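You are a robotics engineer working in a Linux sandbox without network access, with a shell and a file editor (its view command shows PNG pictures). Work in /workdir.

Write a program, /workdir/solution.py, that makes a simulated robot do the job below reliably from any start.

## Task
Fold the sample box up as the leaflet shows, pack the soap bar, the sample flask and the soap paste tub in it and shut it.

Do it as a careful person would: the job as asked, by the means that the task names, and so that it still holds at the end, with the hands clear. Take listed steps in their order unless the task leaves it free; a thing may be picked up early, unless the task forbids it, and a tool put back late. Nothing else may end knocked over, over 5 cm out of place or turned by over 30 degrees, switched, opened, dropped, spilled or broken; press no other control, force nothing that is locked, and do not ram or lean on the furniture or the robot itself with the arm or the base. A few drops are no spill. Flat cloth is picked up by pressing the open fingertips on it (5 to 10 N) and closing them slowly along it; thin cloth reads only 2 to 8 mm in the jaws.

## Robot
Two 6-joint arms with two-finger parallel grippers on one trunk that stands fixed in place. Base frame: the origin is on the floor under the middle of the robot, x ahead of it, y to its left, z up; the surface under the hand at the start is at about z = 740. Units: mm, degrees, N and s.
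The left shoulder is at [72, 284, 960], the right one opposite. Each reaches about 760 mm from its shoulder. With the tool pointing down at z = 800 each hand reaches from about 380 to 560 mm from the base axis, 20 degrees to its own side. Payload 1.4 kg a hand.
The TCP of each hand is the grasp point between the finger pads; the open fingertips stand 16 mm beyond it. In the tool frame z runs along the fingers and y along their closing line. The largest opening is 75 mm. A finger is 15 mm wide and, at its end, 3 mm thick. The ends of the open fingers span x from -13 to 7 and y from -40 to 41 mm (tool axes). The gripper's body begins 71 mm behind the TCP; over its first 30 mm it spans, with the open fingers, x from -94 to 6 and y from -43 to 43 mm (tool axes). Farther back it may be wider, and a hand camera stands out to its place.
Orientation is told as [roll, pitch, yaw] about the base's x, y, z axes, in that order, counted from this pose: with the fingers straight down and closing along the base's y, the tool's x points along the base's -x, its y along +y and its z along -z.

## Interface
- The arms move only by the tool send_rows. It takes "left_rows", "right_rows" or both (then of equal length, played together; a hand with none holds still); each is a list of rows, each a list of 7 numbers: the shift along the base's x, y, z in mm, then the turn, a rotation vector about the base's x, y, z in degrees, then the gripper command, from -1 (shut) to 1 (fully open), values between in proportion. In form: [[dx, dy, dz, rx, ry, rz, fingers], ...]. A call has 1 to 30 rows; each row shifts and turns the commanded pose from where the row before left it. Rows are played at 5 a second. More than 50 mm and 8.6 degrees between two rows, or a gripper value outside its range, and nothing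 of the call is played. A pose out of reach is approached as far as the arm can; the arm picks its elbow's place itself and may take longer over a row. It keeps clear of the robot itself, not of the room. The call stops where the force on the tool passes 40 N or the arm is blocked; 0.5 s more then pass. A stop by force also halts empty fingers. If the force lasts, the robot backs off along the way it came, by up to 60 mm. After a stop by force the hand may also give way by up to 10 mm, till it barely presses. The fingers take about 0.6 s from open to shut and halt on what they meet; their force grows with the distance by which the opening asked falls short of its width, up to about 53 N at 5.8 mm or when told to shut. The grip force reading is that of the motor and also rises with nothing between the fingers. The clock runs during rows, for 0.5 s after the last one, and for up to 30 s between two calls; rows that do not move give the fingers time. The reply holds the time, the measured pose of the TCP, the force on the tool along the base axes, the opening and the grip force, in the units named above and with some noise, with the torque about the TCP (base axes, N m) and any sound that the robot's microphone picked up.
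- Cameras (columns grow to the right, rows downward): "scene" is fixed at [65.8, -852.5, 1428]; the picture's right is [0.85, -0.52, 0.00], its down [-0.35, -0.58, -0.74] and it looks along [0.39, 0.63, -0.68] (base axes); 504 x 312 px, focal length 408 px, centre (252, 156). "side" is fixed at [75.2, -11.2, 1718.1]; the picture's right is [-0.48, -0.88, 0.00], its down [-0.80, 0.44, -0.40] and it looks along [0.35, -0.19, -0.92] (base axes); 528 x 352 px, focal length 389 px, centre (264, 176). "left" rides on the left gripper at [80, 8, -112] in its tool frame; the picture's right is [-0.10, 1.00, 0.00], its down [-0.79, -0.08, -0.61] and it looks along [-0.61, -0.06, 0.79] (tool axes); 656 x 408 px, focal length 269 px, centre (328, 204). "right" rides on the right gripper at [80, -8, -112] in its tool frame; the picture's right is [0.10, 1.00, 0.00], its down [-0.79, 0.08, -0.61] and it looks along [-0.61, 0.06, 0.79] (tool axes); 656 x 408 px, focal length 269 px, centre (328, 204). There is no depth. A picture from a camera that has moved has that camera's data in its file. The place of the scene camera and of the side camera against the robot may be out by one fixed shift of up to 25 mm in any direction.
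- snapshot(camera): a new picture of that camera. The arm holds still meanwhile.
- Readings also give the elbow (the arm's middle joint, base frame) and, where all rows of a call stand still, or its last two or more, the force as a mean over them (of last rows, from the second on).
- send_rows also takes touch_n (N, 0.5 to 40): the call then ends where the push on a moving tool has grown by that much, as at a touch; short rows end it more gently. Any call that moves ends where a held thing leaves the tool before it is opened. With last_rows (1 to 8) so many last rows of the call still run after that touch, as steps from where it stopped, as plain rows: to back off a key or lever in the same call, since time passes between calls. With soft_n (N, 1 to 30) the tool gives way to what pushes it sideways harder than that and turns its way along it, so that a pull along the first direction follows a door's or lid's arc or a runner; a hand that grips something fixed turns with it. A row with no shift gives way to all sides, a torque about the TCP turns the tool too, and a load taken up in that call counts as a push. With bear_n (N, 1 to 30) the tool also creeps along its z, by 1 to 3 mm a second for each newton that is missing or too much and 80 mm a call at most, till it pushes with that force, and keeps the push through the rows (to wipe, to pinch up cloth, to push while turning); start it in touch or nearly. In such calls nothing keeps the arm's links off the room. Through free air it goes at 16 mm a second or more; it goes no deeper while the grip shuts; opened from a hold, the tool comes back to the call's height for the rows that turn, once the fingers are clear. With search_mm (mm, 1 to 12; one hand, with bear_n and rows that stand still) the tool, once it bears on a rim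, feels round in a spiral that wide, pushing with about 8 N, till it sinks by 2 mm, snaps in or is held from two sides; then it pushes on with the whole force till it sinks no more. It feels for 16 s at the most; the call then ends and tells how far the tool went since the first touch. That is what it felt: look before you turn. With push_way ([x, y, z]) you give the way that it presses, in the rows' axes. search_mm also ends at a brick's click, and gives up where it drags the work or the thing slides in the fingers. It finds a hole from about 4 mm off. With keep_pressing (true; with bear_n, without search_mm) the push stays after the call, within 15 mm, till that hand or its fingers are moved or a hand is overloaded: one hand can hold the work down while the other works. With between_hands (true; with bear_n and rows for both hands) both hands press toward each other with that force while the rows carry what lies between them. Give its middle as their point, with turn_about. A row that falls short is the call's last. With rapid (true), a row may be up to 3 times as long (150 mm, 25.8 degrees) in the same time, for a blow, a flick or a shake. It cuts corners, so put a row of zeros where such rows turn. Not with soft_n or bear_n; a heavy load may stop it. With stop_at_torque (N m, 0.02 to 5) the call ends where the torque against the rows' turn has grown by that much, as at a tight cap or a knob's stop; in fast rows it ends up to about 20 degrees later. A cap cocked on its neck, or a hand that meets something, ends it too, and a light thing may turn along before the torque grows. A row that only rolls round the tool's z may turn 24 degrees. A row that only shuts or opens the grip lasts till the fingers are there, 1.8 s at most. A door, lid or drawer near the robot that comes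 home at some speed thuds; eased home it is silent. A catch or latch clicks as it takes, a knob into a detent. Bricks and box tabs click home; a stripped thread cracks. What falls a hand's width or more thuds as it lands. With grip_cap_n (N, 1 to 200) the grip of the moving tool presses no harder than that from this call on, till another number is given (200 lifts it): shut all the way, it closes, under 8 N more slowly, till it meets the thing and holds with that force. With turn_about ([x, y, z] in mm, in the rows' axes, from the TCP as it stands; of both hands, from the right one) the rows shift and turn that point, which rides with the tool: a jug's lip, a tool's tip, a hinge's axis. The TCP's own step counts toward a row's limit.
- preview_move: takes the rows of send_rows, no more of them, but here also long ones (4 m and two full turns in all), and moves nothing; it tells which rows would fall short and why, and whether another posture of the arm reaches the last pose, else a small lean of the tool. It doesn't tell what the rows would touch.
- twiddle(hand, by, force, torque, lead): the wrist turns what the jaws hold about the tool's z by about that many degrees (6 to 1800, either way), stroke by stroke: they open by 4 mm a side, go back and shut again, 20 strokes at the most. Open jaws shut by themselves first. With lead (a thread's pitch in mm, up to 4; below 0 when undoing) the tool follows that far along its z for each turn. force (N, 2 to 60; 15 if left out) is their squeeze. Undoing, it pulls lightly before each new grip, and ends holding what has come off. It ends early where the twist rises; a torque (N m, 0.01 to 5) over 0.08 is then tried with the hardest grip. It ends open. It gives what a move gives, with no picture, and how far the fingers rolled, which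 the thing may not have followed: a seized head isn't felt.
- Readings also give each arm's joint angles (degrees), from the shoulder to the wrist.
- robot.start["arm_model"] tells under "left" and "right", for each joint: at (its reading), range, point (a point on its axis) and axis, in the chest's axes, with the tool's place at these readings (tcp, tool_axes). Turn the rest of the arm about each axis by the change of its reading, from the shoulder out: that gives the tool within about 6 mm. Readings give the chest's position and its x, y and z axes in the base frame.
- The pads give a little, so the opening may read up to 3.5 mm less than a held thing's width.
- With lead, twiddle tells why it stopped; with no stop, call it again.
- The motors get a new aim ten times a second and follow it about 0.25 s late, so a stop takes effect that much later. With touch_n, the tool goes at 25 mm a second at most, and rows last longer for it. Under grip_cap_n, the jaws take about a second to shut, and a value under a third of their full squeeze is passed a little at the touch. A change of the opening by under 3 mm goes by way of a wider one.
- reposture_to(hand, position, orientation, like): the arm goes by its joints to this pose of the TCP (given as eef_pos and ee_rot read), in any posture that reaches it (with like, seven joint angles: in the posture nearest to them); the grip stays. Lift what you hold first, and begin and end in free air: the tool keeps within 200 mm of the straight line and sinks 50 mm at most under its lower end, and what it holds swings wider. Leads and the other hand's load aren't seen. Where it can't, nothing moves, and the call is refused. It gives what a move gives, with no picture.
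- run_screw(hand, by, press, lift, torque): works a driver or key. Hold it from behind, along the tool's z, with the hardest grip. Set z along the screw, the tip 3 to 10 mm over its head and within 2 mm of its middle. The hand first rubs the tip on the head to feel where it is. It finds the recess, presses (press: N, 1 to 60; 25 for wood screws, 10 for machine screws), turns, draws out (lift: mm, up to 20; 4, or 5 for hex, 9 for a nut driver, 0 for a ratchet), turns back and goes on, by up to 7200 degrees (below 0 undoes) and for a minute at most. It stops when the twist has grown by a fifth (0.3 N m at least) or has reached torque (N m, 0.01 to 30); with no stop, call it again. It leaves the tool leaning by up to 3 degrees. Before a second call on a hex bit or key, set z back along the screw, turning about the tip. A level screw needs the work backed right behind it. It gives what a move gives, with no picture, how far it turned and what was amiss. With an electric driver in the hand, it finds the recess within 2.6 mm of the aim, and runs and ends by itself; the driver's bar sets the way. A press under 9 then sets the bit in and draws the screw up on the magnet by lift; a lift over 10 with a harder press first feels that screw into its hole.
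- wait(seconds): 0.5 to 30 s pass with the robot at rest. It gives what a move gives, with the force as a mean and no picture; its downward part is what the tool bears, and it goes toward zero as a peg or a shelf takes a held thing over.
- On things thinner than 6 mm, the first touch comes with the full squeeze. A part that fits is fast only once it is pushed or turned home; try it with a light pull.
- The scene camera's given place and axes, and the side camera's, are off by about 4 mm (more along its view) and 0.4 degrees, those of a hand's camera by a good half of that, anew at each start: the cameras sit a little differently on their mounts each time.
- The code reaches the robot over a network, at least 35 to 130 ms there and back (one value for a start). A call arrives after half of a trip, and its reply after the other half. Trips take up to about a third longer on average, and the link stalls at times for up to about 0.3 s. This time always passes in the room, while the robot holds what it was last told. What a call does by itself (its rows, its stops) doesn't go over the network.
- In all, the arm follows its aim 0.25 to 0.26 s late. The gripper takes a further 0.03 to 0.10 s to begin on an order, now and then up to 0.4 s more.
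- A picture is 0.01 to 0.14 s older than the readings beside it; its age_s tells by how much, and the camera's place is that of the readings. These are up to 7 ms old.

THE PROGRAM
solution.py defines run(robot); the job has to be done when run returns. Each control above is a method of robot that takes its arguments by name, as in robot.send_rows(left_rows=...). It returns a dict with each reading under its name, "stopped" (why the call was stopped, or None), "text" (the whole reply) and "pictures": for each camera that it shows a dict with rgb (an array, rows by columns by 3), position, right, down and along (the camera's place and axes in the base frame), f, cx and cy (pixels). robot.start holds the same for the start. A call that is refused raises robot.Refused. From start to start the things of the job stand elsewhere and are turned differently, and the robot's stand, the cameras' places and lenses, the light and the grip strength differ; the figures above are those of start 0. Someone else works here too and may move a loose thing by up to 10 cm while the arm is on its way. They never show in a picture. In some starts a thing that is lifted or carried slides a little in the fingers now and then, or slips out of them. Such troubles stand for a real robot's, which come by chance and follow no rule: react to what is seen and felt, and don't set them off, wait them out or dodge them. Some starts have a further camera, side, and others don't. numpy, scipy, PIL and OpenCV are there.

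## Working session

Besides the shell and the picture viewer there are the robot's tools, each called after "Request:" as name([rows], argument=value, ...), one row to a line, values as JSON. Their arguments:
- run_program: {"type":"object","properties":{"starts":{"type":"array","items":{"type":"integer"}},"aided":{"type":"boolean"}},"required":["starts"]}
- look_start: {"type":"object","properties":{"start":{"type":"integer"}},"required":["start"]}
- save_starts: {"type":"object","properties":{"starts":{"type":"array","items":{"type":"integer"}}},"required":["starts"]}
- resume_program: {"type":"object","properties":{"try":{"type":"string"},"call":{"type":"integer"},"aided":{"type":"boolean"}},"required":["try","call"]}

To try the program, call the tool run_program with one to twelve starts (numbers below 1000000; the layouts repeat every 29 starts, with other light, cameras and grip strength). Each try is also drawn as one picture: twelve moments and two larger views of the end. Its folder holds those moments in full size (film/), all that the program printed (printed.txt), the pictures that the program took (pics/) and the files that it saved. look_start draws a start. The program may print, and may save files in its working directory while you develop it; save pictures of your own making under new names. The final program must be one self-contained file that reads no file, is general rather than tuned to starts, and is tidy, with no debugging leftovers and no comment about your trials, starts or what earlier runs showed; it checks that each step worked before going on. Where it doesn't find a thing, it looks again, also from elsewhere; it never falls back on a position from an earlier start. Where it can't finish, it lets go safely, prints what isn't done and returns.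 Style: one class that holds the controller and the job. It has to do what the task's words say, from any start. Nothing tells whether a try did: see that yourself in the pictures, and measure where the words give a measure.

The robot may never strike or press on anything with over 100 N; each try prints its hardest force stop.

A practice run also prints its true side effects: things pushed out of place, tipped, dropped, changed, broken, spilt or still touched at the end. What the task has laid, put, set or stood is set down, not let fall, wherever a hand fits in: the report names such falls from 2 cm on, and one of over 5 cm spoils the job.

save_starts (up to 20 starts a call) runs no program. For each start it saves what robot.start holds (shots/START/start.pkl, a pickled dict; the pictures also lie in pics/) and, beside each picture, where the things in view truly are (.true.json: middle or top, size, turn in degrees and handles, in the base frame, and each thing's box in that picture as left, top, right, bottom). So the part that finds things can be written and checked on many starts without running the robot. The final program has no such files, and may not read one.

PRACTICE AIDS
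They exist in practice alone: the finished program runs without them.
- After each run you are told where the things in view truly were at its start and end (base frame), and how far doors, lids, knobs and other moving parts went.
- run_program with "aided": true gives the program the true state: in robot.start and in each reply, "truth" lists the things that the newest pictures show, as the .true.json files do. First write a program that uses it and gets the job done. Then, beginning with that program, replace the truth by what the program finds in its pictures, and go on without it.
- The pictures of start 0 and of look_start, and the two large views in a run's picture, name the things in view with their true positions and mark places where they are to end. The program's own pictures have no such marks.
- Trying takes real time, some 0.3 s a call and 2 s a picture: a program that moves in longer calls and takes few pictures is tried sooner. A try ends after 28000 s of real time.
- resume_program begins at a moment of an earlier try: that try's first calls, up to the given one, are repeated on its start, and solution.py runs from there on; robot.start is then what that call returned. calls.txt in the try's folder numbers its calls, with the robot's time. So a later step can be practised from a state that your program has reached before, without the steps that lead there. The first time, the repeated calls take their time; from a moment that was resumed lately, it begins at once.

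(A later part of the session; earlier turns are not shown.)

```bash
cd /workdir; cat src/00_head.py src/05_strokes.py src/08_class.py
```

```text
"""Folds the sample box, packs the three soap samples in it and shuts it."""
from types import SimpleNamespace

import cv2
import numpy as np
from scipy.optimize import least_squares
from scipy.spatial import cKDTree
from scipy.spatial.transform import Rotation

HANDS = ("left", "right")
SIGN = {"left": 1, "right": -1}
OTHER = {"left": "right", "right": "left"}
EX, EY, EZ = np.eye(3)
DOWN = np.diag([-1.0, 1.0, -1.0, 1.0])
TABLE = 740.0
CARD = 2.8
TIP = 16.0
HOLD = 20.0
PRESS = 23.0
BITE = 14.0
SPANS = {"wall top": 60.0}
LONGEST_LEAD = 125.0
FREE = np.zeros(3)
STIFFNESS = np.array([80.0, 80, 80, 10, 10, 10])
FRICTION = np.array([0.43, 0.66, 0.88, 0.97, 0.78, 0.75])
LOAD_FRICTION = np.array([0, 0.073, 0, 0, 0, 0])
SAG = np.array([0, 0.025, 0.02, 0, 1.1, 0])
JOINT_RANGE = np.array([[-148, 173], [-88, 118], [2, 175], [-88, 88], [2, 178], [-118, 118]], float)
LINKS = ((20, 0, 0), (0, 0, 264), (245, 0, 60), (74, 0, 0), (0, 0, 0), (166.3 + TIP, 0, -44))
BODY = [(np.eye(4), (-50, -450, 790), (170, 450, 870)), (np.eye(4), (0, -45, 0), (105, 45, 1800)),
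        (np.eye(4), (0, 240, 860), (120, 360, 1010)), (np.eye(4), (0, -360, 860), (120, -240, 1010))]
REST = np.array([-10.0, -12, 95, 80, 90, 0])
FINGER_BALLS = np.array([(-6, 12, -66, 13), (-45, 12, -68, 12), (-84, 12, -78, 12), (-2, 6, -38, 8), (-24, 5, -38, 7)], float)
HAND_BALLS = np.array([(x, y, -89, 14) for x in (-11, -47, -83) for y in (-32, 0, 32)]
                      + [(-44, 0, z, 30) for z in (-120, -150, -182)] + [(30, 0, -137, 12), (84, 0, -134, 22)], float)
ARM_BALLS = {1: np.array([(0, 0, z, 42) for z in (140, 200, 264)], float),
             2: np.array([(x, 0, 60, 36) for x in (60, 110, 155, 200, 245)], float),
             3: np.array([(74, 0, 72, 40), (35, 0, 25, 32)], float)}

CELL, MAP = 7, 170
# The free part of the mat, from the middle of the leaflet; x points to the wall behind it.
MAT = np.array([(100, -545), (100, -210), (-96, -210), (-96, 210), (100, 210), (100, 535), (-450, 535), (-450, -545)], float)
# Each panel: its parent, the middle of its crease, the way it lies from there, its half length and its width.
PANELS = {
    "left side": ("floor", (-91.5, 0), 180, 78.2, 49), "right side": ("floor", (91.5, 0), 0, 78.2, 49),
    "left front ear": ("left side", (-115.8, -78.2), -90, 22.7, 58.8),
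    "right front ear": ("right side", (115.8, -78.2), -90, 22.7, 58.8),
    "left back ear": ("left side", (-115.8, 78.2), 90, 22.7, 55.3),
    "right back ear": ("right side", (115.8, 78.2), 90, 22.7, 55.3),
    "front wall": ("floor", (0, -81.5), -90, 90.5, 49.1), "wall top": ("front wall", (0, -130.6), -90, 87, 6.8),
    "inner wall": ("wall top", (0, -137.4), -90, 87, 45.8), "back wall": ("floor", (0, 81.5), 90, 90.5, 49),
    "lid": ("back wall", (0, 130.5), 90, 87, 152.9), "lid flap": ("lid", (0, 283.4), 90, 80, 40.1),
    "left lid wing": ("lid", (-87, 207), 180, 69, 39), "right lid wing": ("lid", (87, 207), 0, 69, 39)}
FRONT = ("front wall", "wall top", "inner wall", "left front ear", "right front ear")
# Half of the flat blank's outline, from the middle of its floor; the lid lies toward +y.
OUTLINE = np.array([
    (0, -183.2), (32.5, -183.2), (34.5, -186.2), (66.5, -186.2), (68.5, -183.2), (87, -183.2), (87, -138),
    (np.nan, np.nan), (93, -137), (129, -137), (138.5, -115), (138.5, -78.2), (140.5, -78.2), (140.5, 78.2),
    (138.5, 78.2), (138.5, 109), (128.7, 133.5), (93, 133.5), (np.nan, np.nan), (93.9, 137.9), (101.5, 142.7),
    (109, 150.7), (115, 159.3), (120.5, 169.5), (126, 183), (126, 261.4), (87, 276), (np.nan, np.nan),
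    (80.4, 283.4), (71, 323.5), (0, 323.5)])
# Silhouette of one open finger as its hand's camera sees it, from the TCP in tool axes.
FINGER = np.array([
    (6, 61.4, -59.2), (6, 61.5, -51.7), (6, 52.1, -28.9), (6, 44.7, -11.2), (6, 40.1, 15), (6, 37.5, 15.6),
    (-5.2, 37.5, 16), (-19.1, 37.5, 0.2), (-35.7, 37.5, -25.2)])


def unit(v):
    v = np.asarray(v, float)
    return v / np.maximum(np.linalg.norm(v, axis=-1, keepdims=True), 1e-9)


def turn(axis, degrees):
    """Pose, or poses, turned about a unit axis through the origin."""
    x, y, z = axis
    cross = np.array([[0, -z, y, 0], [z, 0, -x, 0], [-y, x, 0, 0], [0, 0, 0, 0]])
    angle = np.radians(np.asarray(degrees, float))[..., None, None]
    return np.eye(4) + np.sin(angle) * cross + (1 - np.cos(angle)) * (cross @ cross)


def frame(rotation=np.eye(3), origin=(0, 0, 0)):
    pose = np.eye(4)
    pose[:3, :3], pose[:3, 3] = rotation[:3, :3], origin
    return pose


def shift(x, y, z):
    pose = np.tile(np.eye(4), np.broadcast(x, y, z).shape + (1, 1))
    pose[..., 0, 3], pose[..., 1, 3], pose[..., 2, 3] = x, y, z
    return pose


def grid(*ranges):
    """All combinations of the ranges' values, as one flat array for each range."""
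    return [part.ravel().astype(float) for part in np.meshgrid(*ranges, indexing="ij")]


def inverse(pose):
    return np.linalg.inv(pose)


def carry(pose, points):
    """A point or a row of points, taken along by a pose or by each of many poses."""
    points = np.asarray(points, float)
    origin = pose[..., :3, 3] if points.ndim == 1 else pose[..., None, :3, 3]
    return points @ np.swapaxes(pose[..., :3, :3], -1, -2) + origin


def gap(start, end):
    """Shift and rotation vector (degrees) that lead from one pose to another."""
    spin = Rotation.from_matrix(end[:3, :3] @ start[:3, :3].T).as_rotvec(degrees=True)
    return np.r_[end[:3, 3] - start[:3, 3], spin]


def nudge(pose, step):
    """The pose after a shift and a turn about its own origin."""
    angle = np.linalg.norm(step[3:])
    return frame(turn(unit(step[3:]), angle) @ pose, pose[:3, 3] + step[:3])


def on_table(x, y, yaw):
    return shift(x, y, TABLE) @ turn(EZ, yaw)


def joint_axes(hand):
    return -SIGN[hand] * EZ, EY, EY, EY, SIGN[hand] * EZ, -SIGN[hand] * EX


def links(hand, q):
    """Poses of an arm's six links, each from its joint, and last that of the fingertips."""
    pose, poses = shift(60, 300 * SIGN[hand], 960), []
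    for axis, angle, link in zip(joint_axes(hand), np.moveaxis(q - (0, 0, 90, 0, 90, 0), -1, 0), LINKS):
        poses.append(pose @ turn(axis, angle))
        pose = poses[-1] @ shift(*link)
    return poses + [pose @ turn(EY, 90)]


def forward(hand, q):
    return links(hand, q)[-1]


def joints_for(hand, pose):
    """Joint angles for fingertip poses; out of reach, the elbow comes out under its range."""
    side = SIGN[hand]
    x, y, z = np.moveaxis(carry(pose, (-44, 0, -166.3 - TIP)) - (60, 300 * side, 960), -1, 0)
    yaw = np.arctan2(y, x)
    local = turn(EZ, -np.degrees(yaw)) @ pose
    pitch = (np.arctan2(-local[..., 2, 2], local[..., 0, 2]) + np.pi / 2) % (2 * np.pi) - np.pi / 2
    swing = np.arcsin(np.clip(local[..., 1, 2], -1, 1))
    out, up = np.hypot(x, y) - 20 - 74 * np.cos(pitch), z + 74 * np.sin(pitch)
    upper, fore = 264.0, np.hypot(245, 60)
    cosine = (out ** 2 + up ** 2 - upper ** 2 - fore ** 2) / (2 * upper * fore)
    bend = np.arccos(np.clip(cosine, -1, 1)) - np.arccosh(np.maximum(cosine, 1))
    shoulder = np.arctan2(out, up) - np.arctan2(fore * np.sin(bend), upper + fore * np.cos(bend))
    elbow = bend + np.arctan2(60, 245)
    rest = turn(EZ, -np.degrees(swing)) @ turn(EY, -np.degrees(pitch)) @ local
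    return np.degrees(np.stack([-side * yaw, shoulder, elbow, pitch - shoulder - elbow + np.pi / 2,
                                np.pi / 2 + side * swing, -side * np.arctan2(rest[..., 2, 1], rest[..., 1, 1])], -1))


def leeway(q):
    """Degrees left to the nearest joint limit or to the stretched elbow."""
    return np.minimum(np.minimum(q - JOINT_RANGE[:, 0], JOINT_RANGE[:, 1] - q).min(-1), (q[..., 2] - 24) / 2)


def joint_torque(hand, poses, point, force):
    """Torque in N m on each joint from a force at a point."""
    return np.stack([(np.cross(pose[..., :3, :3] @ axis, point - pose[..., :3, 3]) * force).sum(-1)
                     for pose, axis in zip(poses, joint_axes(hand))], -1) / 1000


def lead_for(hand, q, force, at=0):
    """How far the command has to lead the joints to push with a force, and the share of it that they are given."""
    poses = links(hand, q)
    lead = np.degrees(joint_torque(hand, poses, carry(poses[6], at * EY), force) / STIFFNESS)
    share = LONGEST_LEAD / np.maximum(np.linalg.norm(carry(forward(hand, q + lead) - poses[6], -TIP * EZ), axis=-1), LONGEST_LEAD)
    return lead * share[..., None], share


def weight_torque(hand, q):
    """Rough torque of the arm's own weight on each joint."""
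    poses = links(hand, q)
    points = np.array(poses)[:, :3, 3]
    centres = (points[1] + points[2]) / 2, (points[2] + points[3]) / 2, points[4], points[4] + 70 * poses[6][:3, 2]
    return sum(joint_torque(hand, poses, centre, -weight * EZ) * (np.arange(6) <= link)
               for link, centre, weight in zip((1, 2, 3, 4), centres, (13.7, 9.8, 7.8, 6.9)))


def hand_balls(tip, width):
    """Balls (centre, radius) that cover a gripper and its camera, but for the ends of the fingers."""
    fingers = [carry(tip @ shift(0, side * width / 2, 0), FINGER_BALLS[:, :3] * (1, side, 1)) for side in (1, -1)]
    return (np.concatenate(fingers + [carry(tip, HAND_BALLS[:, :3])], -2),
            np.r_[FINGER_BALLS[:, 3], FINGER_BALLS[:, 3], HAND_BALLS[:, 3]])


def arm_balls(hand, q, width):
    poses = links(hand, q)
    parts = [hand_balls(poses[6], width)] + [(carry(poses[link], balls[:, :3]), balls[:, 3]) for link, balls in ARM_BALLS.items()]
    return np.concatenate([centres for centres, _ in parts], -2), np.concatenate([radii for _, radii in parts])


def block_distance(points, block):
    """Distance of points from a block, given as its pose with its lowest and highest corner."""
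    pose, low, high = block
    local = (points - pose[:3, 3]) @ pose[:3, :3]
    beyond = np.maximum(low - local, local - high)
    return np.linalg.norm(np.maximum(beyond, 0), axis=-1) + np.minimum(beyond.max(-1), 0)


def clearance(balls, blocks):
    """Least distance between a set of balls, or each of many sets, and some blocks."""
    centres, radii = balls
    return np.min([(block_distance(centres, block) - radii).min(-1) for block in blocks], 0, initial=999)


def ball_distance(balls, others):
    """Least distance between each set of balls and one other set."""
    (centres, radii), (points, sizes) = balls, others
    squares = (centres ** 2).sum(-1)[..., None] - 2 * centres @ points.T + (points ** 2).sum(-1)
    return (np.sqrt(np.abs(squares)) - radii[:, None] - sizes).min((-1, -2))


def flat_crease(name):
    """A crease's frame on the flat blank: x along it, y toward its panel, z up."""
    _, middle, way, _, _ = PANELS[name]
    return shift(*middle, CARD / 2) @ turn(EZ, way - 90)


def folded(angles):
    """For each panel, the pose that takes it from the flat blank to where the folds put it."""
    poses = {"floor": np.eye(4)}
    for name, (parent, *_) in PANELS.items():
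        poses[name] = poses[parent] @ flat_crease(name) @ turn(EX, angles[name]) @ inverse(flat_crease(name))
    return poses


def project(view, camera, points):
    """Pixels of points as a camera at the given pose sees them."""
    local = (points - camera[:3, 3]) @ camera[:3, :3]
    return local[..., :2] / np.maximum(local[..., 2:], 1) * view["f"] + (view["cx"] - 0.5, view["cy"] - 0.5)


def unproject(view, camera, pixels, height):
    """Points at a height that the pixels show."""
    flat = (np.asarray(pixels, float) - (view["cx"] - 0.5, view["cy"] - 0.5)) / view["f"]
    rays = flat @ camera[:3, :2].T + camera[:3, 2]
    return camera[:3, 3] + rays * (height - camera[2, 3]) / np.minimum(rays[..., 2:], -1e-3)


def sample(image, pixels, outside=np.nan):
    grid = np.asarray(pixels, np.float32).reshape(-1, pixels.shape[-2], 2)
    values = cv2.remap(image, grid, None, cv2.INTER_LINEAR, borderValue=(outside,) * 3)
    return values.reshape(pixels.shape[:-1] + image.shape[2:])


def outline_points(spacing):
    """Points along the flat blank's upper edge, with their outward normals."""
    points, normals = [], []
    for a, b in zip(OUTLINE, OUTLINE[1:]):
        length = np.linalg.norm(b - a)
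        if length > 6:
            way, count = (b - a) / length, max(1, int(length / spacing))
            for along in (np.arange(count) + 0.5) / count * (length - 2) + 1:
                points.append((*(a + along * way), CARD))
                normals.append((way[1], -way[0], 0))
    mirror = np.array([-1, 1, 1])
    return np.r_[points, points * mirror], np.r_[normals, normals * mirror]


def make_stroke(bases, base_costs, grips, keys, touches=()):
    """What a hand has to do: for one base and one grip, its fingertips pass base @ key @ grip for all keys.

    A key is a pose, an opening and a push in the base's axes; grips come with their costs.
    """
    poses, widths, pushes = (np.array(part, float) for part in zip(*keys))
    return SimpleNamespace(bases=np.array(bases), base_costs=np.array(base_costs), grips=grips[0], grip_costs=grips[1],
                           keys=poses, widths=widths, pushes=pushes, touches=touches)


def jaw_grips(pitches=range(-40, 41, 10)):
    """Hands that point down and close along y, pitched about that line."""
    pitch, flip = grid(pitches, (0, 180))
    return shift(0, 0, 5.5 * np.abs(np.sin(np.radians(pitch)))) @ turn(EY, pitch) @ turn(EZ, flip) @ DOWN, (pitch / 30) ** 2


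def pad_grips(width, leans):
    """Open jaws, given by the end of the pad on their +y side (on the other, for a width below zero)."""
    (grips, costs), leans = jaw_grips(), np.array(leans)
    return (turn(EX, leans)[:, None] @ shift(0, -width / 2, 0) @ grips).reshape(-1, 4, 4), ((leans[:, None] / 40) ** 2 + costs).ravel()


def stick_grips(leans, yaws=range(0, 360, 45)):
    """Shut hands that point down or lean in any direction."""
    lean, way, yaw = grid(leans, range(0, 360, 30), yaws)
    keep = (lean > 0) | (way == 0)
    return (turn(EZ, way) @ turn(EY, lean) @ turn(EZ, yaw - way) @ DOWN)[keep], (lean[keep] / 40) ** 2


def hold_stroke(spots):
    """Pressing the shut fingertips on one of some spots (x, y, z, cost) of the box."""
    x, y, z, cost = np.array(spots, float).T
    return make_stroke(shift(x, y, z), cost, stick_grips((0, 20, 40), range(0, 360, 60)), [(np.eye(4), 0, -HOLD * EZ)])


def lift_pose(tilt, width, height=0):
    """Jaws across a panel, tilted about the fingertip that stands in its crease."""
    return shift(0, 0, height) @ turn(EX, tilt) @ shift(0, width / 2, 0)


def pinch_pose(length, width):
    """Upright jaws that hold a panel between a pad on its edge and a fingertip on its face."""
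    angle = np.arctan2(BITE, max(width - 2, 0))
    return shift(0, length * np.cos(angle) + (CARD - max(width, CARD)) / 2, max(1, length * np.sin(angle) - BITE))


def view_stroke(target, distances, width=75):
    """Holding the hand's camera on a point of the box."""
    grips, costs = stick_grips((0, 20, 40), range(0, 360, 30))
    distances = np.array(distances, float)
    grips = grips[:, None] @ shift(0.42 * distances - 80, 0, 128 - 0.91 * distances)
    grips, costs = grips.reshape(-1, 4, 4), np.repeat(costs, len(distances))
    high = grips[:, 2, 3] + target[2] - width / 2 * np.abs(grips[:, 2, 1]) > 45
    return make_stroke([shift(*target)], [0], (grips[high], costs[high]), [(np.eye(4), width, FREE)])


def furniture(table, margin):
    """The leaflet, two walls and the things on the next table, as blocks."""
    blocks = [(table @ shift(-96, 0, 0) @ turn(EY, 36), (0, -215, 0), (200, 215, 330)), (table, (100, -999, -700), (999, 999, 999)),
              (table, (-999, 535, -700), (999, 999, 999)), (table, (-380, -999, -700), (999, -565, 170))]
    return [(pose, np.subtract(low, margin), np.add(high, margin)) for pose, low, high in blocks]


class BoxPacker:
    """The controller of both arms and the job that they do."""
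```

```bash
cd /workdir; cat src/10_motion.py src/30_plan.py
```

```text
    def __init__(self, robot):
        self.robot = robot
        self.reading = robot.start
        self.box = None
        self.sightings = []
        self.angles = dict.fromkeys(PANELS, 0.0)
        self.room = []
        self.items = {}
        self.whites = {}
        self.arms = {}
        for hand in HANDS:
            side = SIGN[hand]
            right = unit((-0.0975 * side, 0.9952, 0))
            down = unit(np.cross((-0.6091, -0.0597 * side, 0.7908), right))
            q = self.read_joints(hand)
            self.arms[hand] = SimpleNamespace(
                sent=self.read_pose(hand), aim=q, width=self.reading[hand + "_width"], way=np.zeros(6),
                trim=np.zeros(6), push=np.zeros(4), last=q, play=np.zeros(6), error=np.zeros(22), stand=np.eye(4),
                mount=frame(np.c_[right, down, np.cross(right, down)], (79.6, 7.8 * side, -112.1 - TIP)))

    # ---- the arms

    def read_pose(self, hand):
        rotation = Rotation.from_euler("xyz", self.reading[hand + "_ee_rot"], degrees=True).as_matrix()
        return frame(rotation, self.reading[hand + "_eef_pos"]) @ DOWN

    def read_joints(self, hand):
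        return joints_for(hand, self.read_pose(hand) @ shift(0, 0, TIP))

    @staticmethod
    def error_terms(hand, q, play):
        """How an arm's zero errors, give under weight and play enter its true joint angles."""
        load = weight_torque(hand, q) - (0, 9, 5, 0, 0, 0)
        return np.c_[np.eye(6), np.diag(load)[:, 1:5], -np.diag(play)]

    def true_joints(self, hand):
        arm, q = self.arms[hand], self.read_joints(hand)
        return q + self.error_terms(hand, q, arm.play) @ arm.error[:16]

    def tip(self, hand):
        """Where the fingertips truly are."""
        return self.pose_at(hand, self.true_joints(hand))

    def aim(self, hand):
        """Where the fingertips were last sent."""
        return self.pose_at(hand, self.arms[hand].aim)

    def pose_at(self, hand, q):
        return self.arms[hand].stand @ forward(hand, q)

    def joints(self, hand, pose):
        return joints_for(hand, inverse(self.arms[hand].stand) @ pose)

    def row(self, hand, q, width, push):
        """The row that brings the true joints to q, leading each joint by its friction."""
        arm = self.arms[hand]
        arm.way = np.clip(arm.way + (q - arm.aim) / 0.2, -1, 1)
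        arm.trim = arm.trim * np.exp(-np.abs(q - arm.aim) / 3)
        arm.aim, arm.width, arm.push = q, width, push
        weight = weight_torque(hand, q)
        lead = lead_for(hand, q, push[:3], push[3])[0] + (FRICTION + LOAD_FRICTION * weight) * arm.way - SAG * weight + arm.trim
        motor = q - self.error_terms(hand, q - arm.error[:6], arm.way) @ arm.error[:16] + lead
        motor = np.clip(motor, JOINT_RANGE[:, 0] + (1, 1, 18, 1, 1, 1), JOINT_RANGE[:, 1] - 1)
        pose = forward(hand, motor) @ shift(0, 0, -TIP)
        step = gap(arm.sent, pose)
        step /= max(1, np.linalg.norm(step[:3]) / 49.5, np.linalg.norm(step[3:]) / 8.5)
        arm.sent = nudge(arm.sent, step)
        return [*map(float, step), float(np.clip(width / 37.5 - 1, -1, 1))]

    def play(self, tracks, **options):
        """Plays lists of (joints, opening), one entry a row, for one hand or both together."""
        count = max(map(len, tracks.values()))
        for first in range(0, count, 30):
            rows = {hand + "_rows": [self.row(hand, *track[min(i, len(track) - 1)])
                                     for i in range(first, min(first + 30, count))]
                    for hand, track in tracks.items()}
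            self.note(self.robot.send_rows(**rows, **options))
            if self.reading["stopped"] or "hand out of reach" in self.reading["text"]:
                self.recover(tracks)
                return False
        return True

    def recover(self, halted):
        """Gives both arms a known command again after a stop; a hand that held still presses on as before."""
        for hand, arm in self.arms.items():
            arm.sent = self.read_pose(hand)
            try:
                self.note(self.robot.reposture_to(hand=hand, position=list(self.reading[hand + "_eef_pos"]),
                                                  orientation=list(self.reading[hand + "_ee_rot"])))
            except self.robot.Refused:
                pass
        for hand, arm in self.arms.items():
            push, arm.push = arm.push, np.zeros(4)
            arm.aim, arm.way = self.true_joints(hand), np.zeros(6)
            if hand not in halted and push[:3].any():
                self.move(hand, push=push[:3])

    def note(self, reading):
        self.reading = reading
        for hand, arm in self.arms.items():
            q = self.read_joints(hand)
            moved = np.abs(q - arm.last) > 0.15
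            arm.play = np.clip(arm.play + moved * (q - arm.last) / 0.2, -1, 1)
            arm.last = np.where(moved, q, arm.last)

    def track(self, hand, poses, width=None, speed=60, push=(0, 0, 0), at=0):
        """Rows along straight lines through fingertip poses, at a speed in mm a second.

        The push (N, at a place along the closing line) builds up evenly on the way.
        """
        arm = self.arms[hand]
        width, push = arm.width if width is None else width, np.r_[push, at]
        poses = [self.aim(hand), *poses]
        steps = [gap(a, b) for a, b in zip(poses, poses[1:])]
        times = np.cumsum([0] + [max(np.linalg.norm(s[:3]) * 5 / speed, np.linalg.norm(s[3:]) / min(6, speed / 8), 1e-3)
                                 for s in steps])
        count = np.ceil(max(times[-1], np.linalg.norm((push - arm.push)[:3]) / 4))
        rows = []
        for part in np.arange(1, count + 1) / count:
            i = min(np.searchsorted(times, part * times[-1]) - 1, len(steps) - 1)
            pose = nudge(poses[i], steps[i] * (part * times[-1] - times[i]) / (times[i + 1] - times[i]))
            rows.append((self.joints(hand, pose), width, arm.push + part * (push - arm.push)))
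        return rows

    def move(self, hand, *poses, width=None, speed=60, push=(0, 0, 0), at=0, **options):
        return self.play({hand: self.track(hand, poses or [self.aim(hand)], width, speed, push, at)}, **options)

    def swing(self, hand, stops, width):
        """Takes an arm through sets of joint angles by turning all joints evenly."""
        arm, rows = self.arms[hand], []
        for start, end in zip([arm.aim, *stops], stops):
            fine = forward(hand, np.linspace(start, end, 6))
            steps = np.array([gap(a, b) for a, b in zip(fine, fine[1:])])
            count = 5 * max(np.linalg.norm(steps[:, :3], axis=1).max() / 32, np.linalg.norm(steps[:, 3:], axis=1).max() / 7.5)
            rows += [*np.linspace(start, end, int(count) + 2)[1:], end]
        self.play({hand: [(q, width, np.zeros(4)) for q in rows]})

    def grip(self, hand, width, **options):
        self.play({hand: [(self.arms[hand].aim, width, self.arms[hand].push)]}, **options)

    def settle(self, hand, within=1.0, tries=3):
        """Trims the command, in free air, till the fingertips rest on their aim."""
        arm = self.arms[hand]
        for _ in range(tries):
            if np.linalg.norm(gap(self.tip(hand), self.aim(hand))[:3]) < within:
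                break
            miss = arm.aim - self.true_joints(hand)
            back = miss * np.sign(arm.way) < -0.1
            arm.trim = np.where(back, -0.15 * np.sign(miss), np.clip(arm.trim + 0.8 * miss, -3, 3))
            arm.way = np.where(np.abs(miss) > 0.1, np.sign(miss), arm.way)
            self.play({hand: [(arm.aim, arm.width, arm.push)] * 2})

    # ---- planning

    def crease(self, name):
        """A crease's frame in the box, as the panels now stand."""
        return folded(self.angles)[PANELS[name][0]] @ flat_crease(name)

    def loose_blocks(self, box, but=()):
        """The raised panels and the samples, as blocks."""
        poses, blocks = folded(self.angles), []
        for name, (_, _, _, half, width) in PANELS.items():
            pose = poses[name] @ flat_crease(name)
            if name not in but and max(pose[2, 3], carry(pose, width * EY)[2]) > 12:
                blocks.append((box @ pose, (-half, 0, -CARD / 2), (half, width, CARD / 2)))
        return blocks + [(item.pose, -item.size / 2, item.size / 2) for name, item in self.items.items() if name not in but]

    def room_left(self, balls, blocks):
        """Room between an arm and the robot's body, the furniture and some more blocks."""
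        return np.minimum(clearance(balls, BODY + self.room + blocks), (balls[0][..., 2] - balls[1]).min(-1) - TABLE)

    def ways_for(self, hand, stroke, box):
        """The ways in which a hand can do a stroke, the best first."""
        poses = box @ stroke.bases[:, None, None] @ stroke.keys @ stroke.grips[:, None]
        q = self.joints(hand, poses)
        free = leeway(q).min(-1) * (np.abs(np.diff(q, axis=-2)).max((-1, -2), initial=0) < 110)
        base, grip = np.nonzero(free > 5)
        if not len(base):
            return []
        q, poses = q[base, grip], poses[base, grip]
        pushing = np.any(stroke.pushes, 1)
        lead, share = lead_for(hand, q[:, pushing], carry(box @ stroke.bases[base] * (1, 1, 1, 0), stroke.pushes[pushing]))
        every = np.concatenate([q, q[:, pushing] + lead], 1)
        free = np.minimum(free[base, grip], leeway(every).min(-1) + 3)
        centres, radii = arm_balls(hand, every, np.r_[stroke.widths, stroke.widths[pushing]])
        inside = (inverse(self.table) @ poses)[..., 0, 3] - MAT[:, 0].min() - stroke.widths / 2 - 6
        room = np.min([self.room_left((centres[:, :len(pushing)], radii), self.loose_blocks(box, stroke.touches)).min(-1),
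                       clearance((centres, radii), BODY).min(-1) + 4,
                       inside.min(-1, where=stroke.pushes[:, 2] < -9, initial=99)], 0)
        cost = (stroke.base_costs[base] + stroke.grip_costs[grip] + 4 * (1 - share).sum(-1)
                + 3 * np.clip(1 - free / 15, 0, 1) ** 2 + 3 * np.clip(1 - room / 20, 0, 1) ** 2)
        return [SimpleNamespace(hand=hand, base=stroke.bases[base[i]], grip=stroke.grips[grip[i]], cost=cost[i], q=q[i],
                                balls=(centres[i].reshape(-1, 3), np.tile(radii, every.shape[1])))
                for i in np.argsort(cost) if room[i] > 4 and free[i] > 5]

    def plan(self, stroke, box, spots=None):
        """The best way to do a stroke; with spots, also the way for the other hand to hold the box down on one."""
        best = None
        for hand in HANDS:
            ways = self.ways_for(hand, stroke, box)[:25]
            if ways and spots is not None:
                holds = self.ways_for(OTHER[hand], hold_stroke(spots), box)
                holds = holds[:40] + holds[40::len(holds) // 80 + 1]
                ways = [self.with_hold(way, holds) for way in ways[:5] + ways[5::4]] if holds else []
            best = min(filter(None, ways + [best]), key=lambda way: way.cost, default=None)
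        return best

    @staticmethod
    def with_hold(way, holds):
        apart = ball_distance((np.array([hold.balls[0] for hold in holds]), holds[0].balls[1]), way.balls)
        cost = [hold.cost for hold in holds] + 5 * np.clip(1 - apart / 70, 0, 1) ** 2 + 99 * (apart < 30)
        way.hold, way.cost = holds[cost.argmin()], way.cost + cost.min()
        return way if cost.min() < 99 else None

    def card_points(self):
        """Points along the edges of all panels as they now stand, in the box."""
        poses = folded(self.angles)
        x, y = grid((-1, -0.5, 0, 0.5, 1), (0.5, 1))
        return np.concatenate([carry(poses[name] @ flat_crease(name), np.c_[x * half, y * width, 0 * x])
                               for name, (_, _, _, half, width) in PANELS.items()])

    def box_room(self, boxes):
        """Room between the box at each of some poses and the things round it, or the table's edge."""
        points = self.card_points()
        blocks = BODY[1:2] + self.room + self.loose_blocks(self.box, PANELS)
        support = carry(inverse(self.table) @ boxes, [(0, 0, 0), (0, 120, 0)])[..., 0] - MAT[:, 0].min() - (80, 40)
        return np.minimum(clearance((carry(boxes, points), 0), blocks), support.min(-1))

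    def box_places(self):
        """Poses to which the box can be slid, the nearest first."""
        x, y, yaw = grid(range(-365, -150, 25), range(-315, 250, 35), range(-60, 61, 12))
        boxes = self.table @ shift(x, y, 0) @ turn(EZ, yaw)
        boxes, room = boxes[self.box_room(boxes) > 4], self.box_room(self.box)
        steps = [gap(self.box, box) for box in boxes]
        for i in np.argsort([np.linalg.norm(step * (1, 1, 1, 2.5, 2.5, 2.5)) for step in steps]):
            if self.box_room(np.array([nudge(self.box, part * steps[i]) for part in (0.2, 0.4, 0.6, 0.8)])).min() > min(0, room - 2):
                yield boxes[i]

    def travel(self, hand, goal, width=None):
        """Takes an arm to joint angles on a way round all that is known to be there."""
        arm, other = self.arms[hand], self.arms[OTHER[hand]]
        width = arm.width if width is None else width
        blocks = self.loose_blocks(self.box) if self.box is not None else []
        others = arm_balls(OTHER[hand], other.aim, other.width)

        def room(q):
            centres, radii = arm_balls(hand, q, max(width, arm.width))
            tips = carry(forward(hand, q), np.outer((1, -1), max(width, arm.width) / 2 * EY))
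            balls = np.concatenate([centres, tips], -2), np.r_[radii, 8, 8]
            return np.minimum(self.room_left(balls, blocks), ball_distance(balls, others) - 10)

        def length(starts, ends):
            q = np.linspace(*np.broadcast_arrays(starts, ends), 16)
            spare = np.min([room(end) - 3 + np.abs(q - end).max(-1) / 3 for end in (arm.aim, goal)], 0)
            lack = np.maximum(np.minimum(spare, 22) - room(q), 0).max(0)
            return np.linalg.norm((q[-1] - q[0]) * (1, 1, 1, 0.6, 0.6, 0.4), axis=-1) + 100 * lack

        stops = [goal]
        if length(arm.aim, goal) > np.linalg.norm(goal - arm.aim) + 1:
            part, up, back = grid((0, 0.3, 0.7, 1), (40, 100, 170, 240), (0, 0.5))
            between = arm.aim + np.outer(part, goal - arm.aim)
            nodes = joints_for(hand, shift(0, 0, up) @ forward(hand, between + np.outer(back, (0, 1, 1, 1, 1, 0)) * (REST - between)))
            nodes = np.clip(nodes, JOINT_RANGE[:, 0] + (5, 5, 35, 5, 5, 5), JOINT_RANGE[:, 1] - 5)
            first, last = length(arm.aim, nodes), length(nodes, goal)
            a, b = np.array(grid(np.argsort(first)[:12], np.argsort(last)[:12]), int)
            best = np.argmin(first[a] + length(nodes[a], nodes[b]) + last[b])
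            stops = [nodes[a[best]], nodes[b[best]], goal]
        self.swing(hand, stops, width)
```

```bash
cd /workdir; cat src/40_fold.py dev/devtail.py dev/build.py; cat dev/k dev/l
```

```text
    # ---- folding

    def place_of(self, way, key):
        return self.box @ way.base @ key @ way.grip

    def go(self, way, *keys, push=FREE, at=0, **options):
        """Moves along keys of a stroke; the push acts so far along the last key's y."""
        return self.move(way.hand, *(self.place_of(way, key) for key in keys), at=at * np.sign(way.grip[1, 1]),
                         push=(self.box @ way.base)[:3, :3] @ push, **options)

    def follow(self, way, keys, **options):
        """Plays keys of a stroke, one a row."""
        rows = [(self.joints(way.hand, self.place_of(way, key)), width, np.r_[(self.box @ way.base)[:3, :3] @ push, 0])
                for key, width, push in keys]
        return self.play({way.hand: rows}, **options)

    def reached(self, way):
        """The key of a stroke at which the hand truly is."""
        return inverse(self.box @ way.base) @ self.tip(way.hand) @ inverse(way.grip)

    def come_to(self, way, key, width):
        self.travel(way.hand, self.joints(way.hand, self.place_of(way, key)), width)

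    def press(self, way, key, force, at=0):
        """Sets the fingertips down gently at a key and presses there."""
        self.go(way, shift(0, 0, 6) @ key, speed=30)
        self.settle(way.hand, 3.5, 2)
        self.go(way, key, push=-3 * EZ, speed=5)
        self.go(way, key, push=-force * EZ, at=at)

    def hold_down(self, hold):
        self.come_to(hold, shift(0, 0, 25), 0)
        self.press(hold, np.eye(4), HOLD)

    def let_up(self, hold):
        self.go(hold)
        self.go(hold, shift(0, 0, 25), speed=40)
        self.travel(hold.hand, REST)

    def along(self, name):
        """Bases along the part of a crease where its panel has the full width, with their costs."""
        places = np.linspace(-1, 1, 5) * (24 if "wing" in name or name in FRONT else 50)
        return shift(0, 15 * ("wing" in name), 0) @ self.crease(name) @ shift(places, -7.4 * (name in SPANS), 0), (places / 100) ** 2

    def flat_spots(self, name):
        """Places where a finger can hold the blank down while a panel is folded, the nearest the cheapest."""
        x, y = grid((-50, -25, 0, 25, 50), (20, 40))
        spots = np.c_[x, y, np.full(len(x), CARD)]
        away = np.linalg.norm(spots - self.crease(name)[:3, 3], axis=1)
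        return np.c_[spots, (away / 200) ** 2]

    def lift_stroke(self, name, tilt, least=0):
        length = SPANS.get(name, PANELS[name][4])
        keys = [(lift_pose(-3, length, 25), length + 14, FREE), (lift_pose(-3, length), length + 14, -PRESS * EZ),
                (lift_pose(45, length - 4), length + 4, -PRESS * EZ)]
        keys += [(turn(EX, part) @ pinch_pose(length, least), least, -4 * EZ) for part in (0, tilt)]
        return make_stroke(*self.along(name), jaw_grips(range(-30, 31, 10)), keys, FRONT[:3] if name in FRONT else (name,))

    def lift(self, name, way):
        """Grips a flat panel between its edge and its crease and tilts it up; tells whether it came along."""
        length = SPANS.get(name, PANELS[name][4])
        self.come_to(way, lift_pose(-3, length, 25), length + 14)
        self.press(way, lift_pose(-3, length, 1), 10, at=-12)
        self.grip(way.hand, length + 2, grip_cap_n=200)
        self.go(way, lift_pose(-2, length, 1), push=-PRESS * EZ, at=-12)
        self.grip(way.hand, length - 13, grip_cap_n=19)
        width = self.reading[way.hand + "_width"]
        if width > length - 10:
            self.go(way, *(lift_pose(part, width, -1) for part in np.linspace(0, 45, 4)), push=-PRESS * EZ, at=-width / 2, speed=30,
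                    grip_cap_n=12 if name in SPANS else 19)
            self.note(self.robot.wait(seconds=20))
            width = self.reading[way.hand + "_width"]
        self.grip(way.hand, width + 7, grip_cap_n=200)
        self.go(way, *(lift_pose(part, width + 7, 1) for part in (30, 15, 0)), push=-6 * EZ, at=-width / 2, speed=30)
        return width > length - 10

    def pinch_up(self, name, way, angle):
        """Shuts the jaws on a panel that stands ajar, which sets it upright, and bends it on to an angle."""
        length = SPANS.get(name, PANELS[name][4])
        keys = [(pinch_pose(length, width), 0, -5 * EZ) for width in np.linspace(length - 8, 0, 15)]
        self.grip(way.hand, 0, grip_cap_n=18)
        if not self.follow(way, keys, grip_cap_n=35):
            return False
        tilted = turn(EX, np.linspace(0, angle - 90, 5)) @ keys[-1][0]
        self.go(way, *tilted, push=-6 * EZ, speed=30)
        self.note(self.robot.wait(seconds=15))
        self.go(way, *tilted[::-1], push=-4 * EZ, speed=40)
        self.grip(way.hand, 30, grip_cap_n=200)
        self.go(way, shift(0, 0, 35) @ keys[-1][0])
        return True

    @staticmethod
    def ear_pose(name, angle, height=0):
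        """Jaws astride an ear at an angle, from the foot of its crease."""
        return turn(EZ, np.prod(np.sign(PANELS[name][1])) * angle) @ shift(37, 0, 31 + height)

    def ear_stroke(self, name, start, end):
        across, along = np.sign(PANELS[name][1])
        leans = np.array([3])
        bases = shift(91.5 * across, 78.2 * along, CARD / 2) @ turn(EY, across * leans) @ turn(EZ, 90 * along)
        keys = [(self.ear_pose(name, start, 40), 36, FREE)] + [(self.ear_pose(name, a), 30, FREE) for a in np.linspace(start, end, 5)]
        return make_stroke(bases, (leans / 18) ** 2, jaw_grips(), keys, (name, PANELS[name][0]))

    def twist_ear(self, name, way, start, end, seconds):
        """Pinches an ear and turns it about its crease; tells whether it stayed in the jaws."""
        self.come_to(way, self.ear_pose(name, start, 40), 36)
        self.go(way, self.ear_pose(name, start), speed=40)
        self.settle(way.hand, 2.5)
        self.grip(way.hand, 0, grip_cap_n=25)
        self.go(way, push=-5 * EZ)
        for chunk in np.array_split(np.linspace(start, end, 24), 3):
            self.go(way, *(self.ear_pose(name, a) for a in chunk), speed=35, push=-5 * EZ)
        self.note(self.robot.wait(seconds=seconds))
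        held = self.reading[way.hand + "_width"] > 1.2
        back = max(start, 0.6 * end)
        self.go(way, *(self.ear_pose(name, a) for a in np.linspace(end, back, 6)), speed=40, push=-5 * EZ)
        self.go(way)
        self.grip(way.hand, 30, grip_cap_n=200)
        self.go(way, self.ear_pose(name, back, 40))
        return held

    def pinch_grips(self, name, places, depth=20):
        """Jaws astride a raised panel."""
        grips, costs = jaw_grips()
        edge = self.crease(name) @ turn(EX, self.angles[name] - 90) @ shift(places, 0, PANELS[name][4] - depth)
        return (edge[:, None] @ grips).reshape(-1, 4, 4), np.tile(costs, len(places))

    def carry_stroke(self, name, box, target):
        step = gap(box, target)
        keys = [(shift(0, 0, 30), 30, FREE)] + [(inverse(box) @ nudge(box, part * step), 30, FREE) for part in (0, 0.5, 1)]
        return make_stroke([np.eye(4)], [0], self.pinch_grips(name, (-45, 0, 45)), keys, tuple(PANELS))

    def carry_box(self, way, target):
        end = inverse(self.box) @ target
        self.come_to(way, shift(0, 0, 30), 30)
        self.go(way, np.eye(4), speed=40)
        self.grip(way.hand, 0, grip_cap_n=30)
        self.go(way, shift(0, 0, 2) @ end, speed=50)
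        self.settle(way.hand, 3)
        self.grip(way.hand, 30, grip_cap_n=200)
        self.go(way, shift(0, 0, 35) @ end)
        self.box = target

import pickle, time, os, sys
DRY=globals().get('DRY')
np.set_printoptions(precision=1, suppress=True, linewidth=200)
SH={'inner wall':'iw','wall top':'wt','front wall':'fw','back wall':'bw','lid':'lid','lid flap':'flap','left side':'Ls','right side':'Rs','left front ear':'Lfe','right front ear':'Rfe','left back ear':'Lbe','right back ear':'Rbe','left lid wing':'Lw','right lid wing':'Rw'}
class Link:
    def __init__(s, robot, owner): s.r=robot; s.o=owner; s.start=robot.start; s.Refused=robot.Refused
    def __getattr__(s, name):
        def call(**k):
            try: r=getattr(s.r,name)(**k)
            except s.Refused as e: s.o.p('!! refused',name,str(e)[:150]);raise
            s.o.calls+=1
            if 'truth' in r:
                s.o.seen=r['truth']
                for t in r['truth']: s.o.T[t['name'].replace('sample box ','')]=t
            if r.get('stopped') or 'out of reach' in r['text']: s.o.p(s.o.calls,'stop',(r['stopped'] or '')[8:62],*[l[:150] for l in r['text'].split('\n') if 'reach' in l],*['w%.1f g%.0f'%(r[h+'_width'],r[h+'_gripper_force']) for h in HANDS],s.o.truth())
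            return r
        return call
class Dev(BoxPacker):
    def __init__(s, robot, state=None):
        s.calls=0; s.T={}; s.seen=robot.start.get('truth',[])
        for t in s.seen: s.T[t['name'].replace('sample box ','')]=t
        if state: s.__dict__.update(pickle.loads(state)); s.robot=Link(robot,s)
        else: super().__init__(Link(robot,s))
        s.log=open('log.txt','w')
    def p(s,*a): print(*a,file=s.log,flush=True)
    def mark(s,name):
        pickle.dump({k:v for k,v in s.__dict__.items() if k not in('robot','log','fit')},open(f'state_{name}.pkl','wb'))
        s.p('MARK',name,'call',s.calls)
    def truth(s):
        o=[]
        for t in s.seen:
            n=t['name'].replace('sample box ','')
            if n in SH and (abs(t['now'])>0.5 or (SH[n]+'=')[:3] in getattr(s,'told',{})): o.append('%s=%.0f'%(SH[n],t['now']+1e-3))
            if t['name']=='sample box': o.append('box(%d %d %d y%d t%d)'%(*t['centre'],t['yaw'],t['tilt']))
        new=[x for x in sorted(o) if s.__dict__.setdefault('told',{}).get(x[:3])!=x];s.told.update({x[:3]:x for x in new})
        return ' '.join(new)
    def true_place(s):
        b=s.T['sample box'];return np.array([*b['centre'][:2],b['yaw']])
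    def play(s,tracks,**k):
        for h,t in tracks.items():
            m=min(leeway(q) for q,*_ in t)
            if m<2: s.p('!! leeway',h,round(m),min((q for q,*_ in t),key=leeway))
            assert m>-5
        q0={h:s.read_joints(h) for h in tracks}
        try: return super().play(tracks,**k)
        finally:
            with open('moves.pk','ab') as f:
                for h in tracks: a=s.arms[h];pickle.dump((h,sys._getframe(1).f_code.co_name,q0[h],s.read_joints(h),joints_for(h,a.sent@shift(0,0,TIP)),a.way,a.push,a.aim-s.true_joints(h),len(tracks[h])),f)
            r=s.reading;B=inverse(s.box) if s.box is not None else np.eye(4)
            extra=[l for l in r['text'].split('\n') if not l.startswith(('left_','right_','chest','clock','left joints','right joints')) and 'mean' not in l and 'stops so far' not in l]
            s.p(s.calls,r['clock'],*['%s aim%s e%s F%s w%.1f g%.0f'%(h[0].upper(),(B@s.aim(h))[:3,3].round().astype(int),gap(B@s.aim(h),B@s.tip(h))[:3],(B[:3,:3]@r[h+'_ft_force']).round().astype(int),r[h+'_width'],r[h+'_gripper_force']) for h in tracks],*extra,s.truth())
    def look(s,camera):
        v=super().look(camera)
        pickle.dump(dict({k:x for k,x in v.items() if k!='image'},T=s.T,seen=s.seen,box=s.box,arms=s.arms,reading={k:x for k,x in s.reading.items() if k!='pictures'}),open('v%03d_%s.pkl'%(s.calls,camera),'wb'))
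        s.p(s.calls,'look',camera,s.truth())
        return v
    def find_mount(s,*a):
        if not DRY: super().find_mount(*a)
    def fit_blank(s,view,guess,reach):
        if DRY: return guess,0,0
        t=time.process_time();o=super().fit_blank(view,guess,reach);s.p('  fit_blank seen',o[2],gap(guess,o[0]),'%.1fs'%(time.process_time()-t));return o
    def calibrate(s):
        super().calibrate();s.p('  calib',s.places[s.place],'rms %.2f'%s.fit.fun.std(),*[s.arms[h].error[:6] for h in HANDS])
def tool(p,yaw,pitch=0,roll=0): return frame(turn(EZ,yaw)@turn(EY,pitch)@turn(EX,roll)@DOWN,p)
HOME={'left':tool([290,330,960],0),'right':tool([290,-380,960],0)}
def calib(c):
    c.places=[c.true_place()];c.place=0;c.box=on_table(*c.places[0])
    [c.travel(h,REST) for h in HANDS]
    for h in HANDS:
        first=True
        for (u,v,z),dy,pi,ro in (((0,40,170),0,10,0),((0,40,120),50,5,0),((0,40,120),-50,5,0),((30,-60,70),0,-10,20),((20,100,90),0,-10,-20)):
            p=carry(c.box,(u,v,z));az=np.degrees(np.arctan2(p[1]-300*SIGN[h],p[0]-60))
            while leeway(joints_for(h,tool(p,az+dy,pi,ro)))<8 and pi>-40: pi-=5
            c.travel(h,c.joints(h,tool(p,az+dy,pi,ro)))
            view=c.look(h)
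            if first: c.find_mount(h,[view,c.robot.start['pictures'][h]]);c.p('mount',c.arms[h].mount[:3,3])
            c.sight_blank(h,view,54 if first else 18);first=False
        c.travel(h,REST)
    c.mark('cal')

def ori(z,x):
    z=unit(z);x=unit(np.array(x,float)-z*(z@x));return np.c_[x,np.cross(z,x),z]
def lean(az,tilt): return turn(EZ,az)[:3,:3]@np.array([np.sin(np.radians(tilt)),0,-np.cos(np.radians(tilt))])
def azv(az): return turn(EZ,az)[:3,0]
def ang(c,n): return c.T[{v:k for k,v in SH.items()}[n]]['now']
def retruth(c):
    if not hasattr(c,'off'): c.off=c.box@inverse(on_table(*c.true_place()))
    c.box=c.off@on_table(*c.true_place())

def trueroom(c):
    for n in ('soap bar','sample flask','soap paste tub'):
        if n in c.T:
            t=c.T[n];c.items[n]=SimpleNamespace(pose=getattr(c,'off',np.eye(4))@shift(*t['centre'])@turn(EZ,t['yaw']),size=np.array(t['size']))
def show(c,w):
    for x in (w,getattr(w,'hold',None)):
        if x: R=(x.base@x.grip);c.p('  way',x.hand,'cost %.2f'%x.cost,'base',x.base[:3,3],'z',R[:3,2],'x',R[:3,0])
def setroom(c,tb):
    P=c.table=on_table(*tb)
    c.room=furniture(P,10)
def trueangles(c):
    for n in PANELS:
        if n in c.T: c.angles[n]=c.T[n]['now']
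def upd(c,cam='scene'):
    if cam: c.look(cam)
    if not DRY: retruth(c);trueangles(c)
    trueroom(c)
def mv(c,tg):
    w=min(filter(None,[c.plan(c.carry_stroke(n,c.box,tg),c.box) for n in ('left side','right side')]),key=lambda w:w.cost)
    c.carry_box(w,tg);upd(c,w.hand);c.p('=moved',gap(tg,c.box));c.travel(w.hand,REST);upd(c)
def ready(c,s,spots=None,limit=3):
    w=c.plan(s,c.box,spots)
    if not w or w.cost>limit+.5:
        for i,b in enumerate(c.box_places()):
            w=c.plan(s,b,spots)
            if w and w.cost<limit+i/100: break
        c.p('=to',i,gap(np.eye(4),inverse(c.table)@b)[[0,1,5]]);mv(c,b);w=c.plan(s,c.box,spots)
    show(c,w)
    if spots is not None: c.hold_down(w.hold)
    return w
def done(c,w):
    upd(c,w.hand);c.travel(w.hand,REST)
    if hasattr(w,'hold'): c.let_up(w.hold)
    upd(c)
import sys,glob,base64,zlib,pickle
src=''.join(open(f).read() for f in sorted(glob.glob('/workdir/src/[0-8]*.py')))
if len(sys.argv)>1:
    src+=open('/workdir/dev/devtail.py').read()
    st=None
    if len(sys.argv)>2:
        d=pickle.load(open(f'/workdir/runs/{sys.argv[2]}/state_{sys.argv[3]}.pkl','rb'));d['reading'].pop('pictures',None)
        print('resume call',d['calls']);st=base64.b64encode(zlib.compress(pickle.dumps(d)))
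    src+='\nimport base64,zlib\nSTATE=%s\n'%('zlib.decompress(base64.b64decode(%r))'%st if st else None)
    src+=open(f'/workdir/dev/{sys.argv[1]}.py').read()
else: src+=open('/workdir/src/90_run.py').read()
open('/workdir/solution.py','w').write(src)
compile(src,'solution.py','exec')
#!/bin/bash
d=$(ls -dt /workdir/runs/* | head -1); if [ $# = 0 ] && [ "$d" = "$(cat /workdir/tmp/lastk 2>/dev/null)" ]; then echo "no new run"; exit; fi; echo $d > /workdir/tmp/lastk
/workdir/dev/l "$@" | grep -E "[a-z]=|^=|stop|MARK|!!|click|thud|sound" | sed -E 's/ (bw|lid|flap|Lw|Rw|fw|wt|iw)=-?[01]\b//g'
#!/bin/bash
d=$(ls -dt /workdir/runs/* | head -1); [ -n "$2" ] && d=$(ls -d /workdir/runs/$2*); echo $d; awk -v m="$1" 'm==""||f{print} $0~"MARK "m" "{f=1}' $d/log.txt | sed "s/  */ /g;s/\[ /[/g;s/ \]/]/g" | cut -c1-170
```

Request:
resume_program(try="063_start18", call=197, aided=true)

```text
start 18: the program ran to its end; ended at 649 s after 51 calls; force stops 0; side effects: sample box is still touched; sample box inner is still touched; picture: runs/065_start18/film.png
truly, at the start (base frame, mm): sample box middle [424.0, 93.0, 741.0], turned 34.0 degrees; soap bar middle [553.0, -139.0, 751.0], turned -49.0 degrees; sample box inside top [423.0, 94.0, 743.0], turned 34.0 degrees; sample flask middle [683.0, -185.0, 750.0], turned 19.0 degrees; soap paste tub middle [652.0, -53.0, 750.0], turned 60.0 degrees; sample box left back ear middle [269.0, 117.0, 741.0], turned to 0.0 degrees (shut 90.0, open 0.0); sample box back wall middle [365.0, 181.0, 741.0], turned to -0.0 degrees (shut 90.0, open 0.0); sample box left side middle [328.0, 29.0, 741.0], turned to 0.0 degrees (shut 90.0, open 0.0); sample box left lid wing middle [220.0, 209.0, 741.0], turned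 to 0.0 degrees (shut 90.0, open 0.0); sample box left front ear middle [388.0, -61.0, 741.0], turned to -0.0 degrees (shut 90.0, open 0.0); sample box lid middle [309.0, 265.0, 741.0], turned to 0.0 degrees (shut 90.0, open 0.0); sample box front wall middle [483.0, 5.0, 741.0], turned to -0.0 degrees (shut 90.0, open 0.0); sample box right back ear middle [462.0, 245.0, 741.0], turned to 0.0 degrees (shut 90.0, open 0.0); sample box right side middle [521.0, 157.0, 741.0], turned to 0.0 degrees (shut 90.0, open 0.0); sample box wall top middle [499.0, -19.0, 741.0], turned to -0.0 degrees (shut 90.0, open 0.0); sample box right lid wing middle [396.0, 327.0, 741.0], turned to 0.0 degrees (shut 90.0, open 0.0)
truly, at the end (base frame, mm): sample box middle [384.0, 121.0, 741.0], turned 33.0 degrees; soap bar middle [553.0, -139.0, 751.0], turned -49.0 degrees; sample box inside top [383.0, 122.0, 743.0], turned 33.0 degrees; sample flask middle [683.0, -185.0, 750.0], turned 19.0 degrees; soap paste tub middle [652.0, -53.0, 750.0], turned 60.0 degrees; sample box inner wall middle [419.0, 66.0, 768.0], turned to 57.8 degrees (shut 90.0, open 0.0); sample box left front ear middle [374.0, 21.0, 766.0], turned to 89.5 degrees (shut 90.0, open 0.0); sample box front wall middle [428.0, 51.0, 766.0], turned to 88.6 degrees (shut 90.0, open 0.0); sample box back wall middle [327.0, 210.0, 742.0], turned to 0.3 degrees (shut 90.0, open 0.0); sample box wall top middle [427.0, 54.0, 790.0], turned to 96.6 degrees (shut 90.0, open 0.0); sample box right back ear middle [395.0, 222.0, 766.0], turned to 88.2 degrees (shut 90.0, open 0.0); sample box left back ear middle [288.0, 153.0, 766.0], turned to 88.8 degrees (shut 90.0, open 0.0); sample box left side middle [307.0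, 71.0, 766.0], turned to 90.4 degrees (shut 90.0, open 0.0); sample box right front ear middle [479.0, 88.0, 766.0], turned to 89.5 degrees (shut 90.0, open 0.0); sample box right side middle [461.0, 170.0, 766.0], turned to 90.3 degrees (shut 90.0, open 0.0); sample box lid middle [272.0, 295.0, 742.0], turned to -0.3 degrees (shut 90.0, open 0.0)
truly, parts that move: sample box left back ear turns from 90 (shut) to 0 (open) degrees: 0 at the start, -1.1 to 149.6 on the way, 88.8 at the end; sample box back wall turns from 90 (shut) to 0 (open) degrees: -0 at the start, -2 to 0.7 on the way, 0.3 at the end; sample box left side turns from 90 (shut) to 0 (open) degrees: 0 at the start, 0 to 90.6 on the way, 90.4 at the end; sample box left lid wing turns from 90 (shut) to 0 (open) degrees: 0 at the start, 0 to 0.6 on the way, 0.5 at the end; sample box left front ear turns from 90 (shut) to 0 (open) degrees: -0 at the start, -1.1 to 150.1 on the way, 89.5 at the end; sample box lid turns from 90 (shut) to 0 (open) degrees: 0 at the start, -0.3 to 0.1 on the way, -0.3 at the end; sample box front wall turns from 90 (shut) to 0 (open) degrees: -0 at the start, -0.3 to 91 on the way, 88.6 at the end; sample box right back ear turns from 90 (shut) to 0 (open) degrees: 0 at the start, -1.4 to 149 on the way, 88.2 at the end
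```

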